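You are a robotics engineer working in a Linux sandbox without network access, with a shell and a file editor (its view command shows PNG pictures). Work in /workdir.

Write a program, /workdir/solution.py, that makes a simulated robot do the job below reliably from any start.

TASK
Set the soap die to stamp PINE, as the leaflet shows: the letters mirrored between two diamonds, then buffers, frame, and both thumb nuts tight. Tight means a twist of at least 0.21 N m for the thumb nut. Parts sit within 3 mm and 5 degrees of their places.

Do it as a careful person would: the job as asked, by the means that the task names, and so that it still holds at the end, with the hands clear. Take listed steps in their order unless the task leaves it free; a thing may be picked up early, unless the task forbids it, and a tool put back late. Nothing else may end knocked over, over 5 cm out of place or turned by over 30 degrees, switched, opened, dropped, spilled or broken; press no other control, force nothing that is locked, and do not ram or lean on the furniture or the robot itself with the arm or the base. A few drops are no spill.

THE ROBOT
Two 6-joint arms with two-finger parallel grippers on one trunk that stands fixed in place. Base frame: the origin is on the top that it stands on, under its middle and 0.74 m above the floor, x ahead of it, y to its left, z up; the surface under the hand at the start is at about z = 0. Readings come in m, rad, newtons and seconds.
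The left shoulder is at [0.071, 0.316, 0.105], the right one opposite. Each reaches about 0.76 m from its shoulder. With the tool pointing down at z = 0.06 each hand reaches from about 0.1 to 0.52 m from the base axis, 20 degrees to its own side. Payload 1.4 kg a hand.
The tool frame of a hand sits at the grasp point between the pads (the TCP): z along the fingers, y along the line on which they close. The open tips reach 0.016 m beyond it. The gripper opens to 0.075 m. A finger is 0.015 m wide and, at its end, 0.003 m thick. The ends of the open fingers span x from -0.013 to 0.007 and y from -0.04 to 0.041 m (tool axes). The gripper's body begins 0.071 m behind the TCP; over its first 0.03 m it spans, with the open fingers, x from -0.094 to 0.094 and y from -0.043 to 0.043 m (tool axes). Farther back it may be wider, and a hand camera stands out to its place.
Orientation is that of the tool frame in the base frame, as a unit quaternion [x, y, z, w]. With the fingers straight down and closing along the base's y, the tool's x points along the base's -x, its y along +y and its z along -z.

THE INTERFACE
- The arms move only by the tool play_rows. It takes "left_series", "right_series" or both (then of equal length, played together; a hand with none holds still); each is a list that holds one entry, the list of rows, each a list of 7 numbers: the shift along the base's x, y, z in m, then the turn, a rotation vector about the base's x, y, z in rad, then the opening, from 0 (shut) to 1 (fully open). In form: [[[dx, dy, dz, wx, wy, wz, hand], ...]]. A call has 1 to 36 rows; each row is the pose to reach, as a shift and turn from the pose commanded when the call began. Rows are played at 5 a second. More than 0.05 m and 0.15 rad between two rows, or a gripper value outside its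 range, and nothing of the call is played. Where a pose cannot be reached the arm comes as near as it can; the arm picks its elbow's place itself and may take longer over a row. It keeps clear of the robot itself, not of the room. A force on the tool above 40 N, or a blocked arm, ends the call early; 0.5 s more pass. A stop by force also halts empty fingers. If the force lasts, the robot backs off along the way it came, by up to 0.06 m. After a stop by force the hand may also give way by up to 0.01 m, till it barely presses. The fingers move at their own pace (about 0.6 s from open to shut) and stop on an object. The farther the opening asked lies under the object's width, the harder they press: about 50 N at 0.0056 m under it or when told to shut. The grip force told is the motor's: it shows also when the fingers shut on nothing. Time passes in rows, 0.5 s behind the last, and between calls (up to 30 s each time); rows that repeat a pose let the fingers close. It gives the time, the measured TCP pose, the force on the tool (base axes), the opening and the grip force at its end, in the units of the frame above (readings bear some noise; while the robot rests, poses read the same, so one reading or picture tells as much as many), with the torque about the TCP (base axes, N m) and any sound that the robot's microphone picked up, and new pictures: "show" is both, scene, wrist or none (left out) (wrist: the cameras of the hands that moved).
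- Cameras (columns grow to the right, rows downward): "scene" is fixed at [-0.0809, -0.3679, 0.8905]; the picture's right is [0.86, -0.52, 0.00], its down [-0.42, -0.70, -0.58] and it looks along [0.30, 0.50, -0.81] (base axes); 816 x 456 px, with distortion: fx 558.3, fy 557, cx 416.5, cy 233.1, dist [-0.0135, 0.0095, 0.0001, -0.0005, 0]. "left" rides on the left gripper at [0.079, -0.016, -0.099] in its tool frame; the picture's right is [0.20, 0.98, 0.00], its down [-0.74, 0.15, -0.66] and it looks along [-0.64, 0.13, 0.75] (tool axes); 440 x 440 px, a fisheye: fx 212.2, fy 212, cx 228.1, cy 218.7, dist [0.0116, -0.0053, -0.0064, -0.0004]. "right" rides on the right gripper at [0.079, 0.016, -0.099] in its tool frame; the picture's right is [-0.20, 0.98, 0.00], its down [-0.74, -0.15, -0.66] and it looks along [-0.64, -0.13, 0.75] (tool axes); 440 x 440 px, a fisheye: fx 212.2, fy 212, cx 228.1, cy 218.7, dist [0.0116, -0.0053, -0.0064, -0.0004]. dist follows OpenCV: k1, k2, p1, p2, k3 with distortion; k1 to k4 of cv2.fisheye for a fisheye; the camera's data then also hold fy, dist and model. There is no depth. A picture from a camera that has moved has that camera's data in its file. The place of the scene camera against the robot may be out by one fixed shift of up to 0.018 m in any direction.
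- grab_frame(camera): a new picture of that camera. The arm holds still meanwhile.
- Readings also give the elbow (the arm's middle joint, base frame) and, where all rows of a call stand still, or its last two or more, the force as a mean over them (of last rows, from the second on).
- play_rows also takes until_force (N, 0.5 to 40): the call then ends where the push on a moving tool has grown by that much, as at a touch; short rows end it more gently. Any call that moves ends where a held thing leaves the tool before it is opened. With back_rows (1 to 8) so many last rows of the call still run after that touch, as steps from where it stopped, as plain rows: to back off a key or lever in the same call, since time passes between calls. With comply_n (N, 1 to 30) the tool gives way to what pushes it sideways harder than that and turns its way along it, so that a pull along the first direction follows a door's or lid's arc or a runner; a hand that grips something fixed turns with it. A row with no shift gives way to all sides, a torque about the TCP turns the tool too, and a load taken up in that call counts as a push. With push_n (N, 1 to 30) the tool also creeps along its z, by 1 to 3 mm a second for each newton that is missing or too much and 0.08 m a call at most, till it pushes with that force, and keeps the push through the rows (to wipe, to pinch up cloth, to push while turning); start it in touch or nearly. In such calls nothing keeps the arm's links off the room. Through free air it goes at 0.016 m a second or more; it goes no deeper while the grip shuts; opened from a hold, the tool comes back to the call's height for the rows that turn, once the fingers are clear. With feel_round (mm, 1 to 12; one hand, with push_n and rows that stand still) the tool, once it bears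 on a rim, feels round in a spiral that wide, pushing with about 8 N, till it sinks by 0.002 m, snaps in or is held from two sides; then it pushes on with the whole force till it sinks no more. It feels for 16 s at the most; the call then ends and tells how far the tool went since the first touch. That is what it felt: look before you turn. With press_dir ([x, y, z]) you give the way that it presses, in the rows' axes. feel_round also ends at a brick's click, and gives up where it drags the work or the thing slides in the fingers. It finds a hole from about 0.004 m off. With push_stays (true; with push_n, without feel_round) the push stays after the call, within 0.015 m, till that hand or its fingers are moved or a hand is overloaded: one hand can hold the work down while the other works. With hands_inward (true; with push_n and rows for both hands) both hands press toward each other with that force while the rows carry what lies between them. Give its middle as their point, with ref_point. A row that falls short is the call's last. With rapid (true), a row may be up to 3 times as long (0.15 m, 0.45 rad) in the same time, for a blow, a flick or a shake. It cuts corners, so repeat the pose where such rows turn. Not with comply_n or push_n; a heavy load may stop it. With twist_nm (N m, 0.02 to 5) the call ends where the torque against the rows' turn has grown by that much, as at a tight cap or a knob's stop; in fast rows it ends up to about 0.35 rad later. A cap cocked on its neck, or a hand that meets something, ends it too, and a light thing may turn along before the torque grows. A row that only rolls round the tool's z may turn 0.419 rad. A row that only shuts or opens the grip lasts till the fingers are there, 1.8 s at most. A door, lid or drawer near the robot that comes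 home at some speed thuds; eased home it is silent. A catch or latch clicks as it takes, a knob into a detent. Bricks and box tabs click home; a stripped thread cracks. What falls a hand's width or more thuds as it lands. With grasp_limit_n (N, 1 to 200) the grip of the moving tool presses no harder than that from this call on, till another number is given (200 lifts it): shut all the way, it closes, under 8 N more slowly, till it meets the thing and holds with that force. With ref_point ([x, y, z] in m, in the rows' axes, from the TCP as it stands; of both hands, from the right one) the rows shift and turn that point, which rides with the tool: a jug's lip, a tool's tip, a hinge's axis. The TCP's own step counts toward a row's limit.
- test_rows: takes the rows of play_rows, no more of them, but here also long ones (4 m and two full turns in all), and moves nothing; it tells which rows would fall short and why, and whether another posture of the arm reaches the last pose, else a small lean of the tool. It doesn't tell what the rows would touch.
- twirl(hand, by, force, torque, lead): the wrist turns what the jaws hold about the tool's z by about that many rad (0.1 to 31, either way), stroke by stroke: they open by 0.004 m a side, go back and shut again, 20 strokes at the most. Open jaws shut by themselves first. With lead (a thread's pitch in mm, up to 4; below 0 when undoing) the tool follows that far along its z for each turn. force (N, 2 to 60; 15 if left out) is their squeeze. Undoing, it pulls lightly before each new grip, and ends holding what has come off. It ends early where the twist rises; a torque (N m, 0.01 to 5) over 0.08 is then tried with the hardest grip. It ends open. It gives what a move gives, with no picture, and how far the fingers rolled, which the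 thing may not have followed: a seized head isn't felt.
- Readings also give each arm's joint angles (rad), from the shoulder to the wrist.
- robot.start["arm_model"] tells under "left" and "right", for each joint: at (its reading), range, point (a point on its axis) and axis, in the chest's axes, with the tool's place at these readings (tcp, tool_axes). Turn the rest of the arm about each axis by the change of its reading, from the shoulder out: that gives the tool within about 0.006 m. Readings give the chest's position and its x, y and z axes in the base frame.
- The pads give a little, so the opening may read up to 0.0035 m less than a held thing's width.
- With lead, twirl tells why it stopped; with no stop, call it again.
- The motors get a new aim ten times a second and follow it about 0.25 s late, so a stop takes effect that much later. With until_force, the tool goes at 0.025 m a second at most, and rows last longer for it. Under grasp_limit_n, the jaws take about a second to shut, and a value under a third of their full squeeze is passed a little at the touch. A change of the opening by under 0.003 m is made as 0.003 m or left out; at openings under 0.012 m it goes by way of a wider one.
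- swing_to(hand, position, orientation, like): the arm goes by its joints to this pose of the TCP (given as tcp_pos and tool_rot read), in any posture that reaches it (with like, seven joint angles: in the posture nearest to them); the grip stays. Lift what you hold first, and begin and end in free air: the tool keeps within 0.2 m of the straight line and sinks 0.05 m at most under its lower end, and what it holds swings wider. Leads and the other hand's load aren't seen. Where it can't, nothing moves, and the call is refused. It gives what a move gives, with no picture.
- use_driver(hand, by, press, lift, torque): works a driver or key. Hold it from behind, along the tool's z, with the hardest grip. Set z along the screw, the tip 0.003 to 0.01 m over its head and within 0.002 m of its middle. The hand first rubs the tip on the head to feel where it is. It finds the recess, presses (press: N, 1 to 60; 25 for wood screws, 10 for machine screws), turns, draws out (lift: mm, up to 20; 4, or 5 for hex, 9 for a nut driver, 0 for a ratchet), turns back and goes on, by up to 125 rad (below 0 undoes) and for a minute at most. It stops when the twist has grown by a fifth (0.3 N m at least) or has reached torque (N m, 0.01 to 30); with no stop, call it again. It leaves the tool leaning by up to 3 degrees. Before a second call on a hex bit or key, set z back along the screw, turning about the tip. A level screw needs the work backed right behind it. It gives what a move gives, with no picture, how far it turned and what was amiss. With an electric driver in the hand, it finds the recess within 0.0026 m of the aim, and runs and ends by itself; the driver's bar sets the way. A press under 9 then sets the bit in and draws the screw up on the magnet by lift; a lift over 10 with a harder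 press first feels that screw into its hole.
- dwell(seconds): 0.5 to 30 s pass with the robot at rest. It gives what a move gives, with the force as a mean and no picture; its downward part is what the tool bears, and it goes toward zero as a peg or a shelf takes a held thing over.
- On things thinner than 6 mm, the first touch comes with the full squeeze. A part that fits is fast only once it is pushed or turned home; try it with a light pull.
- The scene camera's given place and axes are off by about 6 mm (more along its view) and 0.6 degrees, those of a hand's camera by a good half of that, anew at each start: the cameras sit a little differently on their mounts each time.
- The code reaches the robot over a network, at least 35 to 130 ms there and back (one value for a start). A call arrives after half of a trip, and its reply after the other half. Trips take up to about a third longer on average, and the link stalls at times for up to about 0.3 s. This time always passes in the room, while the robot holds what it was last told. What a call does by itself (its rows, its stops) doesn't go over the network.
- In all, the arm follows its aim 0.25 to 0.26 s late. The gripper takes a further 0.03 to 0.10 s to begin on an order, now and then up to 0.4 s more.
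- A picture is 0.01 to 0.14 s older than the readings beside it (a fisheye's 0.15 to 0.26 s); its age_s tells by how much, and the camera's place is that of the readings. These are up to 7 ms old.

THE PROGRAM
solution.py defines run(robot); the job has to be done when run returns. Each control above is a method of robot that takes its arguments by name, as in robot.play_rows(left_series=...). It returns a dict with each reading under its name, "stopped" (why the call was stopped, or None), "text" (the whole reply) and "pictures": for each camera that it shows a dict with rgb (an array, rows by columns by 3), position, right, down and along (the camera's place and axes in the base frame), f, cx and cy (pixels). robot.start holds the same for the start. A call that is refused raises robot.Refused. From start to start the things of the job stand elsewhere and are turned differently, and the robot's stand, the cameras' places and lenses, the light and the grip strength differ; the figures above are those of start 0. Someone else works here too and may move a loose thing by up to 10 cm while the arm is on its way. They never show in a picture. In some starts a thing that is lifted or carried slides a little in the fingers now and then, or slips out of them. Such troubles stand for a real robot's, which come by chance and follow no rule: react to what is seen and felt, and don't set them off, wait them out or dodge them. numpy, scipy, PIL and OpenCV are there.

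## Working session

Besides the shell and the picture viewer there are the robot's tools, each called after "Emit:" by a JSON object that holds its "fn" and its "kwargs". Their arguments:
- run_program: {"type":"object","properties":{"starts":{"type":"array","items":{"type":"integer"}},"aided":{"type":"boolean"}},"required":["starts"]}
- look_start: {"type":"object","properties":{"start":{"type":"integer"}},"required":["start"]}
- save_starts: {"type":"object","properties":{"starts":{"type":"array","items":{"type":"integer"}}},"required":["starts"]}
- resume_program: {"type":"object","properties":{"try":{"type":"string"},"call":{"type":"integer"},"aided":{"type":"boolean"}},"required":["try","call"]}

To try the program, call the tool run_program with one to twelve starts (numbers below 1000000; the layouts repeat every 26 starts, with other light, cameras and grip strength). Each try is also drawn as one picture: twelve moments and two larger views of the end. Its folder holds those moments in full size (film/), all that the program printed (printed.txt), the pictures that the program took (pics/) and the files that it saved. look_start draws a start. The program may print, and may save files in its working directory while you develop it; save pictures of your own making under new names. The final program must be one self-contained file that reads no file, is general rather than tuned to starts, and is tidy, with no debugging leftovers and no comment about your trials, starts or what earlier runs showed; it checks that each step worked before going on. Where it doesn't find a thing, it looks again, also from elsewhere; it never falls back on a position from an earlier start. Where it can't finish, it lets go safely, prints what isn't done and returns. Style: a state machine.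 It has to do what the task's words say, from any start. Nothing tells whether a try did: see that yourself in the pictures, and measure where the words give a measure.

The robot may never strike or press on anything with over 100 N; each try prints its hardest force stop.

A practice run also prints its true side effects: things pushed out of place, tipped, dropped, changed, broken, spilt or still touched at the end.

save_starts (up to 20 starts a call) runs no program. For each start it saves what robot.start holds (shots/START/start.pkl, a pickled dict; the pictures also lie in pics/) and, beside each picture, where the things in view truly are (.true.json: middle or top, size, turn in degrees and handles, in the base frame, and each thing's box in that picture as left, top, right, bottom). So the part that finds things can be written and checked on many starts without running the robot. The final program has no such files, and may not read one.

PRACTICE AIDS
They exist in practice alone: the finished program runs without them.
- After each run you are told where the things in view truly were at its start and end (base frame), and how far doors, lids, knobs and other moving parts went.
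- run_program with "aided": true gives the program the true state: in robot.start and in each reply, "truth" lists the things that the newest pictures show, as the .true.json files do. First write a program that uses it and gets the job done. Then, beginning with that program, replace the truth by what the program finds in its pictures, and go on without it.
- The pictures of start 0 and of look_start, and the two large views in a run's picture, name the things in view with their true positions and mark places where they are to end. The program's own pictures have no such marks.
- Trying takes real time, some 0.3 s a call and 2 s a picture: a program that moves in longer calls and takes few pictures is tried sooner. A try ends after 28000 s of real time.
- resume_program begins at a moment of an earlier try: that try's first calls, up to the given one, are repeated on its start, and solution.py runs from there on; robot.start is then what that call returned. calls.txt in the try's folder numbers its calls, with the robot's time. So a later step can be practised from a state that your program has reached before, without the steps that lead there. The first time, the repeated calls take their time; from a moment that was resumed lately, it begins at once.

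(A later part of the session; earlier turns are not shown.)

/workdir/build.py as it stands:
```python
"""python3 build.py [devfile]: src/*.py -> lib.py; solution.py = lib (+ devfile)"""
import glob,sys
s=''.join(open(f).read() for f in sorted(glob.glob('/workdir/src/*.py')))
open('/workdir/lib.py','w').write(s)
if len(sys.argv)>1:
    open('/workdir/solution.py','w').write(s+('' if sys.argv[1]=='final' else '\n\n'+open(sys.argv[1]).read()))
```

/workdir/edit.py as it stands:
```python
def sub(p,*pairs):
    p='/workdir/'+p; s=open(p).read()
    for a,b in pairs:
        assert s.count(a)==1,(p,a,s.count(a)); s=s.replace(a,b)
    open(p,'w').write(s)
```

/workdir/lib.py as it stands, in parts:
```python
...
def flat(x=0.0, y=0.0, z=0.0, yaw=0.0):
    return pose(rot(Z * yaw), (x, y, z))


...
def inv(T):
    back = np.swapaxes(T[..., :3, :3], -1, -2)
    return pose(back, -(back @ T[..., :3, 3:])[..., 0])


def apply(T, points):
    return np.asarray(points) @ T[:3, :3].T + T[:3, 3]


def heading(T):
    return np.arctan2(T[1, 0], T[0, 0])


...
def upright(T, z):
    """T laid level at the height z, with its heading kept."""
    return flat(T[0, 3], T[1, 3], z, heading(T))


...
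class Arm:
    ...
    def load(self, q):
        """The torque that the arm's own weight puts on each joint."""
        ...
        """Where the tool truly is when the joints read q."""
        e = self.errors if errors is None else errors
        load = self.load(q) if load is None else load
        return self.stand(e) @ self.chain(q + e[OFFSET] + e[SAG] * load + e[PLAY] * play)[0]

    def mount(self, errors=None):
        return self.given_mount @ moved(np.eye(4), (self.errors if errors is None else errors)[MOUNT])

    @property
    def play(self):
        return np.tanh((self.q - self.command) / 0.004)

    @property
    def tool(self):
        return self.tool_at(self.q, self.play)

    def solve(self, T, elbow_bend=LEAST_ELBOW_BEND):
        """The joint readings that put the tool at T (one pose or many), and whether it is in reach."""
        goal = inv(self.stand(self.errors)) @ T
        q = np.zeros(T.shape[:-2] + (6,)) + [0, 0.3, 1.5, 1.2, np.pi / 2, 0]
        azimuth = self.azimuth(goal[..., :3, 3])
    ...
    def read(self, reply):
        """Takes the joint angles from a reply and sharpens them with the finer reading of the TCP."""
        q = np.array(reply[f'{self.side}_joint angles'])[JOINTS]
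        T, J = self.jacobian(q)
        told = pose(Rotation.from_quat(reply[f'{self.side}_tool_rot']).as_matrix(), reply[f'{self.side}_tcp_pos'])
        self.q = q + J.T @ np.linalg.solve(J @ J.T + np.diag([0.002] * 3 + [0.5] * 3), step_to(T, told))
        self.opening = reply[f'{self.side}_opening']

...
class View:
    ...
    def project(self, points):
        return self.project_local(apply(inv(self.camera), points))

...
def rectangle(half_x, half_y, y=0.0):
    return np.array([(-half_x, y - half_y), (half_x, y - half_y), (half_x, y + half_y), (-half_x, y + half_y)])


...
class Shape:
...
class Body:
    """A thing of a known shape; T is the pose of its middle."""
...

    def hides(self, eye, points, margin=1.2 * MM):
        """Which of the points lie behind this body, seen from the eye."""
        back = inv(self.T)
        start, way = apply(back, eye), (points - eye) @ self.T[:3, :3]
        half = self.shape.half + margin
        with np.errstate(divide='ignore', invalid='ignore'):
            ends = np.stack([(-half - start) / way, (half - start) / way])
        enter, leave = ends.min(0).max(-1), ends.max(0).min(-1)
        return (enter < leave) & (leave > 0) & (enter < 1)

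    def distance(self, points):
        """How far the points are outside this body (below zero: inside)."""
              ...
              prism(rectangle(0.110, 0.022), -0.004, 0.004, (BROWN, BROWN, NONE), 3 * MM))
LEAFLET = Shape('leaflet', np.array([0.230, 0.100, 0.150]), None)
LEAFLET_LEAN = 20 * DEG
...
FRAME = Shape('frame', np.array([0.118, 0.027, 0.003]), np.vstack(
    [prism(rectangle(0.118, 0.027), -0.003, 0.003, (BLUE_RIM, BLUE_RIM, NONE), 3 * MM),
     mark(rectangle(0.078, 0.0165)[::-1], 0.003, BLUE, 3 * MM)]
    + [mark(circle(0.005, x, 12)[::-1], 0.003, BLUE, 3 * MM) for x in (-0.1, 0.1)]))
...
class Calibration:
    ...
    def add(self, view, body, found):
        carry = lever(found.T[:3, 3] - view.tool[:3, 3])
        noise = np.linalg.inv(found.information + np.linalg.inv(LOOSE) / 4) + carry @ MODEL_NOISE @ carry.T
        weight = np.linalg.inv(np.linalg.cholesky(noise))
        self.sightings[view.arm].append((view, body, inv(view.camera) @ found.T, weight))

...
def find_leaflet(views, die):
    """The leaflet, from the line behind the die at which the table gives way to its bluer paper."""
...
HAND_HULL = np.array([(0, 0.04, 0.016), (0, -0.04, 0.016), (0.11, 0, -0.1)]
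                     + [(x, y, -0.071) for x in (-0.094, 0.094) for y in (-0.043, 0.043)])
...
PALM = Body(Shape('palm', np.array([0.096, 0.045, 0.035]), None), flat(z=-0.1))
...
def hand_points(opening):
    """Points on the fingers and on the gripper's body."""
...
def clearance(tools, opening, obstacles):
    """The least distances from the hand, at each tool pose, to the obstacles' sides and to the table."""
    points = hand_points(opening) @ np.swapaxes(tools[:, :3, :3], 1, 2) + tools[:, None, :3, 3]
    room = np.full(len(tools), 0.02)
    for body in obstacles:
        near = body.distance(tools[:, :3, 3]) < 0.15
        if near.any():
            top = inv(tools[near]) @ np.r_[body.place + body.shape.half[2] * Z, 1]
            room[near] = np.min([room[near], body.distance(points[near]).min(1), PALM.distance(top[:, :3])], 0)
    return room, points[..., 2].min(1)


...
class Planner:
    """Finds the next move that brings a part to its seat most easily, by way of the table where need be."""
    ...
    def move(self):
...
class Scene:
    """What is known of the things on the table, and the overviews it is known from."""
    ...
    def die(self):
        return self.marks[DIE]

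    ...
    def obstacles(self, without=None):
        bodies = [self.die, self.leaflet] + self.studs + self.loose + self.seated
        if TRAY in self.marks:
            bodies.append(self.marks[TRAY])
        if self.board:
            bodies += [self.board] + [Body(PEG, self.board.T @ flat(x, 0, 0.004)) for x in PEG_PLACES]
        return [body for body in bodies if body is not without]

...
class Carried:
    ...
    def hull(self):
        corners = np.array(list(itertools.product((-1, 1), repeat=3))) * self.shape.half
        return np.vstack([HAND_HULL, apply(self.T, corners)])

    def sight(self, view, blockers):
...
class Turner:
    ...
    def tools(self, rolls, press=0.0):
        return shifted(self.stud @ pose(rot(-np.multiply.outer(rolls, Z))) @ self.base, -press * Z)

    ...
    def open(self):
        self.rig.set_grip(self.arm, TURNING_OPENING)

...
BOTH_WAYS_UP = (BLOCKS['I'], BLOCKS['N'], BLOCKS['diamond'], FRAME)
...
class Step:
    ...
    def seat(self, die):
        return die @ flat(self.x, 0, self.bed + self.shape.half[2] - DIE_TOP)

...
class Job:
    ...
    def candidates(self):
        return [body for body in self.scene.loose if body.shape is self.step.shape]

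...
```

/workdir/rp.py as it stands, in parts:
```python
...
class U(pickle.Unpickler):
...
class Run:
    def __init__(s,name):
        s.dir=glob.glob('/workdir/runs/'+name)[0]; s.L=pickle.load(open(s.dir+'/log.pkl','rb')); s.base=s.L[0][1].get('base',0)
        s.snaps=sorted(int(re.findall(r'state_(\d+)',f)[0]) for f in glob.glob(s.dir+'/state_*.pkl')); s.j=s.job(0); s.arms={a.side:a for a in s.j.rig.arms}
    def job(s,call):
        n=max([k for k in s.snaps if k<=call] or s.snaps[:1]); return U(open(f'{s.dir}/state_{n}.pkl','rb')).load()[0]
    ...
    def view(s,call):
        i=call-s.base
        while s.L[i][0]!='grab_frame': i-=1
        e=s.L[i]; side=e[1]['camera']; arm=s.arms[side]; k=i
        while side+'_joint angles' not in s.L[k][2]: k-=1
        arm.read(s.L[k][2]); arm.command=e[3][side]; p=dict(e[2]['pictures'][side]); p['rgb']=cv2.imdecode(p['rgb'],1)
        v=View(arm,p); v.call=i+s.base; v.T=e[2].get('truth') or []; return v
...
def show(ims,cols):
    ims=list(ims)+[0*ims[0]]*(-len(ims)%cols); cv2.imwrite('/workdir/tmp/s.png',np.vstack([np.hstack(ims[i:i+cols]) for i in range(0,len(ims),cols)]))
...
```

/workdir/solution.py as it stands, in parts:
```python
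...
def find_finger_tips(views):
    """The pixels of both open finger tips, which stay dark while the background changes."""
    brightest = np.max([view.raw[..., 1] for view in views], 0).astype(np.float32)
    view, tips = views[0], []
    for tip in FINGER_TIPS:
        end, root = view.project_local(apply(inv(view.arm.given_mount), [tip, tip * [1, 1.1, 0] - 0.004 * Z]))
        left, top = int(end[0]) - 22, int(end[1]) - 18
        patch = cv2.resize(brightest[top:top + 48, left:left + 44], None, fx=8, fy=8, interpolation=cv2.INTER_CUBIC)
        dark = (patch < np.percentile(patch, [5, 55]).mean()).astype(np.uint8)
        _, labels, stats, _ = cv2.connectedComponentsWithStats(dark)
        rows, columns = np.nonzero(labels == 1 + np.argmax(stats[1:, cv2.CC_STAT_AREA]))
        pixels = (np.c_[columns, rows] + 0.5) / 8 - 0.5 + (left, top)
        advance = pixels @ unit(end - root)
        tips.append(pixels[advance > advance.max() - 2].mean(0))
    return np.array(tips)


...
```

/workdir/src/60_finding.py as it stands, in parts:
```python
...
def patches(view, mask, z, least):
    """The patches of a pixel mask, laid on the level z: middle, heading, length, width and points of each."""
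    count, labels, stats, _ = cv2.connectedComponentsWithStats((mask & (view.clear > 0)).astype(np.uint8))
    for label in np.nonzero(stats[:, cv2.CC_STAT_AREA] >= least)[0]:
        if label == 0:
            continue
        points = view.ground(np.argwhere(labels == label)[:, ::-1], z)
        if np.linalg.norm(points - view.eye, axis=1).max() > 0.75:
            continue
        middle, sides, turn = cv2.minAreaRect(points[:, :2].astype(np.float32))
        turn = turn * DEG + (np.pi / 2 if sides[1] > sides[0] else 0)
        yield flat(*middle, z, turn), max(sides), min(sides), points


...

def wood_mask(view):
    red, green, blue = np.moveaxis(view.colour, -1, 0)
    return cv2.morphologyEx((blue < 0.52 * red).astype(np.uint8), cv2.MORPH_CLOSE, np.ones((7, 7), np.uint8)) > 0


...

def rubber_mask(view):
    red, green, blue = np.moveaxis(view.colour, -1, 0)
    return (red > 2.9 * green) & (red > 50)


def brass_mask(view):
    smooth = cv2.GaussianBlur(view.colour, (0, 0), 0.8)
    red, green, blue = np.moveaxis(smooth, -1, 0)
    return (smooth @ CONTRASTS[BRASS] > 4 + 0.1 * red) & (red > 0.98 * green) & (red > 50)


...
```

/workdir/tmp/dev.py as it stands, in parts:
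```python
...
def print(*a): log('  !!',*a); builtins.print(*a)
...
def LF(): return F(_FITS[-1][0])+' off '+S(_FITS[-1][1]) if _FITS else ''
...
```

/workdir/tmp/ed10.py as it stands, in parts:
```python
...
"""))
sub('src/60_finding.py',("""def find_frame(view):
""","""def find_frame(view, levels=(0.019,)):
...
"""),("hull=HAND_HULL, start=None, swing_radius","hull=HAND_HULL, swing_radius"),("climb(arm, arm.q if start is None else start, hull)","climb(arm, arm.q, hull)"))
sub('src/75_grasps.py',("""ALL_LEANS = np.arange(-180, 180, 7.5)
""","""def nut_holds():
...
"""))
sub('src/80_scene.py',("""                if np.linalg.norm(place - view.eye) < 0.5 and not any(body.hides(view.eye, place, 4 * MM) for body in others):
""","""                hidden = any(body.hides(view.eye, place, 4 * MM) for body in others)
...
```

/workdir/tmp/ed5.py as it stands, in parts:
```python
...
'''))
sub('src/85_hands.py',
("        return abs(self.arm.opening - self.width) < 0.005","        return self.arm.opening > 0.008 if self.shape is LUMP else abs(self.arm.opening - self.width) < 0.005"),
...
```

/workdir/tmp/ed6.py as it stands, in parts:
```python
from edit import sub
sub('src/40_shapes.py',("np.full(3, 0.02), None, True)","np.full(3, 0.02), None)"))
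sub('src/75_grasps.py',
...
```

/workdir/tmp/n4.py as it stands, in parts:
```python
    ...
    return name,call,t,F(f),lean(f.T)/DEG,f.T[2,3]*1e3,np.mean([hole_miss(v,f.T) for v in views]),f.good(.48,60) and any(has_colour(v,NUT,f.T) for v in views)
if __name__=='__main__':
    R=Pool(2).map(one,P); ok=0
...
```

```bash
cd /workdir && grep -E "frame" runs/031_start65/log.txt | grep -vE "  held|dab|felt" | head -n 9 | cut -c1-150; python3 - <<'E'
import json,glob
for f in glob.glob('/workdir/shots/0/pics/*scene*.true.json')[:1]:
    d=json.load(open(f)); d=d if isinstance(d,list) else list(d.values())[0]
    print([ (t['name'],t.get('size')) for t in d if 'rest' in t['name']])
E
cat > tmp/v9.py <<'E'
from rp import *
r=Run('031_start52'); ims=[]
for c in (526,531):
    r.j=r.job(c); r.arms={a.side:a for a in r.j.rig.arms}; v=r.view(c); F0=r.j.scene.marks[FRAME].T
    im=cv2.resize(v.raw[...,::-1],None,fx=1.4,fy=1.4)
    for (x,hx,hy) in ((-.0835,.0085,.04),(.0835,.0085,.04),(0,.075,.007)):
        for z in (0.014,):
            p=v.project(apply(upright(F0,0),np.c_[rectangle(hx,hy)+(x,0),np.full(4,z)]))
            cv2.polylines(im,[np.round((p+.5)*1.4).astype(np.int32)],True,(255,0,255),1)
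    ims.append(im)
show(ims,2)
E
./py tmp/v9.py
```

```text
141 229s frame plan frame w54 left final cost 2.7 lean -15 x -2 [502,13,17]->[320,249,35] tilt 0->0 j6 -24 -80
  !! frame: the part is not where it was
143 233s frame reach FAILED 0.77/317 off 4.6 -5.3 -9.9 0.6 -3.7 0.1
143 233s frame recover 
145 233s frame plan frame w54 left final cost 2.8 lean -15 x -2 [508,8,25]->[320,249,35] tilt 4->0 j6 -24 -80
  !! frame: the fingers do not get round the part
155 247s frame reach FAILED 0.73/324 off 3.4 -0.3 0.3 -0.3 -0.2 0.1
156 249s frame recover 
159 252s frame search ['[504,12,17]']Traceback (most recent call last):
  File "<stdin>", line 4, in <module>
TypeError: 'float' object is not iterable
```

View /workdir/tmp/s.png

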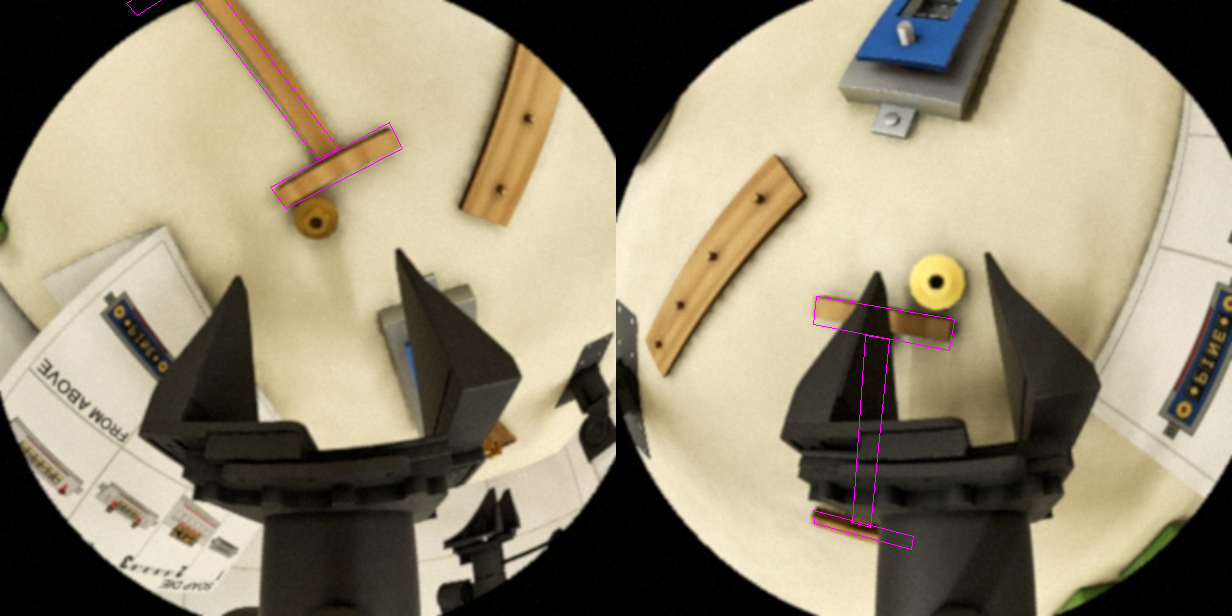

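```bash
cd /workdir && cp lib.py tmp/lib_old.py && cat > tmp/ed11.py <<'E'
from edit import sub
sub('src/40_shapes.py',("""LEAFLET = Shape(""","""# The frame's rest is an H of three bars, each with its place along the frame.
REST_BARS = [(Shape('bar', np.array([half_x, half_y, 0.007]), None), x)
             for half_x, half_y, x in ((0.0085, 0.04, -0.0835), (0.075, 0.007, 0), (0.0085, 0.04, 0.0835))]
LEAFLET = Shape("""),("""    def hides(self, eye""","""    @property
    def corners(self):
        return apply(self.T, self.shape.half * list(itertools.product((-1, 1), repeat=3)))

    def hides(self, eye"""))
sub('src/85_hands.py',("""        corners = np.array(list(itertools.product((-1, 1), repeat=3))) * self.shape.half
        return np.vstack([HAND_HULL, apply(self.T, corners)])
""","""        return np.vstack([HAND_HULL, Body(self.shape, self.T).corners])
"""))
sub('src/75_grasps.py',("""            top = inv(tools[near]) @ np.r_[body.place + body.shape.half[2] * Z, 1]
            room[near] = np.min([room[near], body.distance(points[near]).min(1), PALM.distance(top[:, :3])], 0)
""","""            corners = (body.corners - tools[near, None, :3, 3]) @ tools[near, :3, :3]
            room[near] = np.min([room[near], body.distance(points[near]).min(1), PALM.distance(corners).min(1)], 0)
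"""))
sub('src/80_scene.py',("""        if self.board:
            bodies += [self.board]""","""        if FRAME in self.marks:
            bodies += [Body(bar, upright(self.marks[FRAME].T, bar.half[2]) @ flat(x)) for bar, x in REST_BARS]
        if self.board:
            bodies += [self.board]"""))
E
./py tmp/ed11.py && python3 build.py && cat > tmp/p9.py <<'E'
import sys,glob,os
from rp import *
import multiprocessing as mp
new_clear=lib.clearance; new_obs=lib.Scene.obstacles
def old_clear(tools, opening, obstacles):
    points = hand_points(opening) @ np.swapaxes(tools[:, :3, :3], 1, 2) + tools[:, None, :3, 3]
    room = np.full(len(tools), 0.02)
    for body in obstacles:
        if body.shape.name=='bar': continue
        near = body.distance(tools[:, :3, 3]) < 0.15
        if near.any():
            top = inv(tools[near]) @ np.r_[body.place + body.shape.half[2] * Z, 1]
            room[near] = np.min([room[near], body.distance(points[near]).min(1), PALM.distance(top[:, :3])], 0)
    return room, points[..., 2].min(1)
def one(d):
    out=[]; n=0
    snaps=sorted(int(re.findall(r'state_(\d+)',f)[0]) for f in glob.glob(d+'/state_*.pkl')); done=set()
    for k in snaps:
        try: j=U(open(f'{d}/state_{k}.pkl','rb')).load()[0]
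        except Exception as e: out.append(f'{d} load {e!r}'[:100]); break
        sc=j.scene; sc.__dict__.setdefault('clutter',[])
        step=next((s for s in j.steps if not s.body),None)
        if not step or step.name in done: continue
        done.add(step.name); j.step=step
        c=j.candidates()
        if not c: continue
        b=min(c,key=lambda b:np.linalg.norm(b.place-step.seat(sc.die.T)[:3,3]))
        if b.shape in BOTH_WAYS_UP and np.cos(heading(b.T)-(heading(sc.die.T) if b.shape is FRAME else j.type_heading))<0: b.T=b.T@flat(yaw=np.pi)
        ms=[]
        for f in (old_clear,new_clear):
            lib.clearance=f; ms.append(Planner(sc,b,step).move())
        n+=1
        t=lambda m: 'None' if not m else f"{m.arm.side[0]} {'fin' if m.final else 'REL'} {m.cost:.1f} w{m.width*1e3:.0f} z{(m.start@m.hold)[2,3]*1e3:.0f}"
        if (ms[0] is None)!=(ms[1] is None) or (ms[0] and (ms[0].final!=ms[1].final or abs(ms[0].cost-ms[1].cost)>0.4)): out.append(f'{os.path.basename(d)} {step.name}: {t(ms[0])} -> {t(ms[1])}')
    return n,out
if __name__=='__main__':
    ds=sorted(glob.glob('runs/024_start*')+glob.glob('runs/025_start*'))+['runs/023_start2','runs/023_start8','runs/023_start18']
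    with mp.Pool(min(8,os.cpu_count())) as p: R=p.map(one,ds)
    print(sum(n for n,_ in R),'plans'); print('\n'.join(x for _,o in R for x in o))
E
OMP_NUM_THREADS=1 timeout 560 ./py tmp/p9.py 2>&1 | tail -n 40
```

```text
multiprocessing.pool.RemoteTraceback: 
"""
Traceback (most recent call last):
  File "/workdir/tmp/p9.py", line 31, in one
    lib.clearance=f; ms.append(Planner(sc,b,step).move())
                               ~~~~~~~^^^^^^^^^^^
  File "/workdir/lib.py", line 1378, in __init__
    self.holds, self.obstacles = HOLDS[self.shape], scene.obstacles(without=body)
                                                    ~~~~~~~~~~~~~~~^^^^^^^^^^^^^^
  File "/workdir/lib.py", line 1536, in obstacles
    bodies = [self.die, self.leaflet] + self.studs + self.loose + self.seated
                        ^^^^^^^^^^^^
AttributeError: 'Scene' object has no attribute 'leaflet'
"""

The above exception was the direct cause of the following exception:

Traceback (most recent call last):
  File "/workdir/tmp/p9.py", line 38, in <module>
    with mp.Pool(min(8,os.cpu_count())) as p: R=p.map(one,ds)
                                                ~~~~~^^^^^^^^
AttributeError: 'Scene' object has no attribute 'leaflet'
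```

```bash
cd /workdir && python3 - <<'E'
s=open('tmp/p9.py').read()
s=s.replace("sc=j.scene; sc.__dict__.setdefault('clutter',[])","""sc=j.scene; sc.__dict__.setdefault('clutter',[])
        if not hasattr(sc,'leaflet'): sc.leaflet=LF.setdefault(d,None) or find_leaflet(sc.views,sc.die.T); LF[d]=sc.leaflet""").replace("def one(d):","LF={}\ndef one(d):")
s=s.replace("+['runs/023_start2','runs/023_start8','runs/023_start18']","")
open('tmp/p9.py','w').write(s)
E
OMP_NUM_THREADS=1 timeout 560 ./py tmp/p9.py 2>&1 | tail -n 40 | cut -c1-160
```

```text
261 plans
```

```bash
cd /workdir && python3 build.py final && python3 - <<'E'
import ast,re,collections
s=open('/workdir/solution.py').read(); t=ast.parse(s)
words=collections.Counter(re.findall(r'[A-Za-z_]\w*',s))
names=set()
for n in ast.walk(t):
    if isinstance(n,(ast.FunctionDef,ast.ClassDef)): names.add(n.name)
    if isinstance(n,ast.Name) and isinstance(n.ctx,ast.Store): names.add(n.id)
    if isinstance(n,ast.Attribute) and isinstance(n.ctx,ast.Store): names.add(n.attr)
print('once only:',[n for n in names if words[n]==1])
for f in ast.walk(t):
    if isinstance(f,ast.FunctionDef):
        used={n.id for n in ast.walk(f) if isinstance(n,ast.Name) and isinstance(n.ctx,ast.Load)}
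        st={n.id for n in ast.walk(f) if isinstance(n,ast.Name) and isinstance(n.ctx,ast.Store)}|{a.arg for a in f.args.args}
        u=st-used-{'_','self'}
        if u: print(f.name,u)
print('long',[i for i,l in enumerate(s.split('\n'),1) if len(l)>120], 'open' ,re.findall(r'\bopen\([^)]|pickle|truth',s))
E
grep -n "#" solution.py | grep -v "\-\-\-\-" | cut -c1-150
```

```text
once only: []
patches {'count'}
wood_mask {'green'}
rubber_mask {'blue'}
brass_mask {'blue'}
_tip_misses {'bodies'}
long [] open ['open(s']
117:# How an arm truly stands against its readings: the usual size and the spread of each error.
356:# Mixes of red, green and blue that fall off across an edge, from the face to what lies beyond it;
357:# the last one may rise as well.
465:# The frame's rest is an H of three bars, each with its place along the frame.
470:# Stands for a small part of which no more is known than its rough place.
513:# A block's bare body with each kind of face up, and how the block is turned in it.
1204:# Points of the hand, and how far each has to stay from the axis of the arm's foot.
1206:# The gripper's body in the tool's axes, with some room to spare.
1251:# How far a part may be tipped when it is let go, so that it still falls back: on a face, and on a narrow rim.
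1431:            # Its glyph can only be read once it stands upright.
1797:# The bearings of both arms for the overviews, and the postures over a landmark: turn, out, height, tilt and roll.
1860:        # Tightening one nut eases the frame under the other, so the first is tried again.
2142:        # The fingers centre the part and square it to their faces; along them it stays as it was seen.
grep: warning: stray \ before -
grep: warning: stray \ before -
grep: warning: stray \ before -
```

```bash
cd /workdir && cat > tmp/ed12.py <<'E'
from edit import sub
sub('src/60_finding.py',("    count, labels, stats, _ = cv2","    _, labels, stats, _ = cv2"),
("""def wood_mask(view):
    red, green, blue =""","""def wood_mask(view):
    red, _, blue ="""),("""def rubber_mask(view):
    red, green, blue =""","""def rubber_mask(view):
    red, green, _ ="""),("    red, green, blue = np.moveaxis(smooth, -1, 0)","    red, green, _ = np.moveaxis(smooth, -1, 0)"))
E
./py tmp/ed12.py && python3 build.py final && ./py -c "import solution; print('ok')" && md5sum solution.py
```

```text
ok
6ada96efab2e12d172794d34601bff33  solution.py
```

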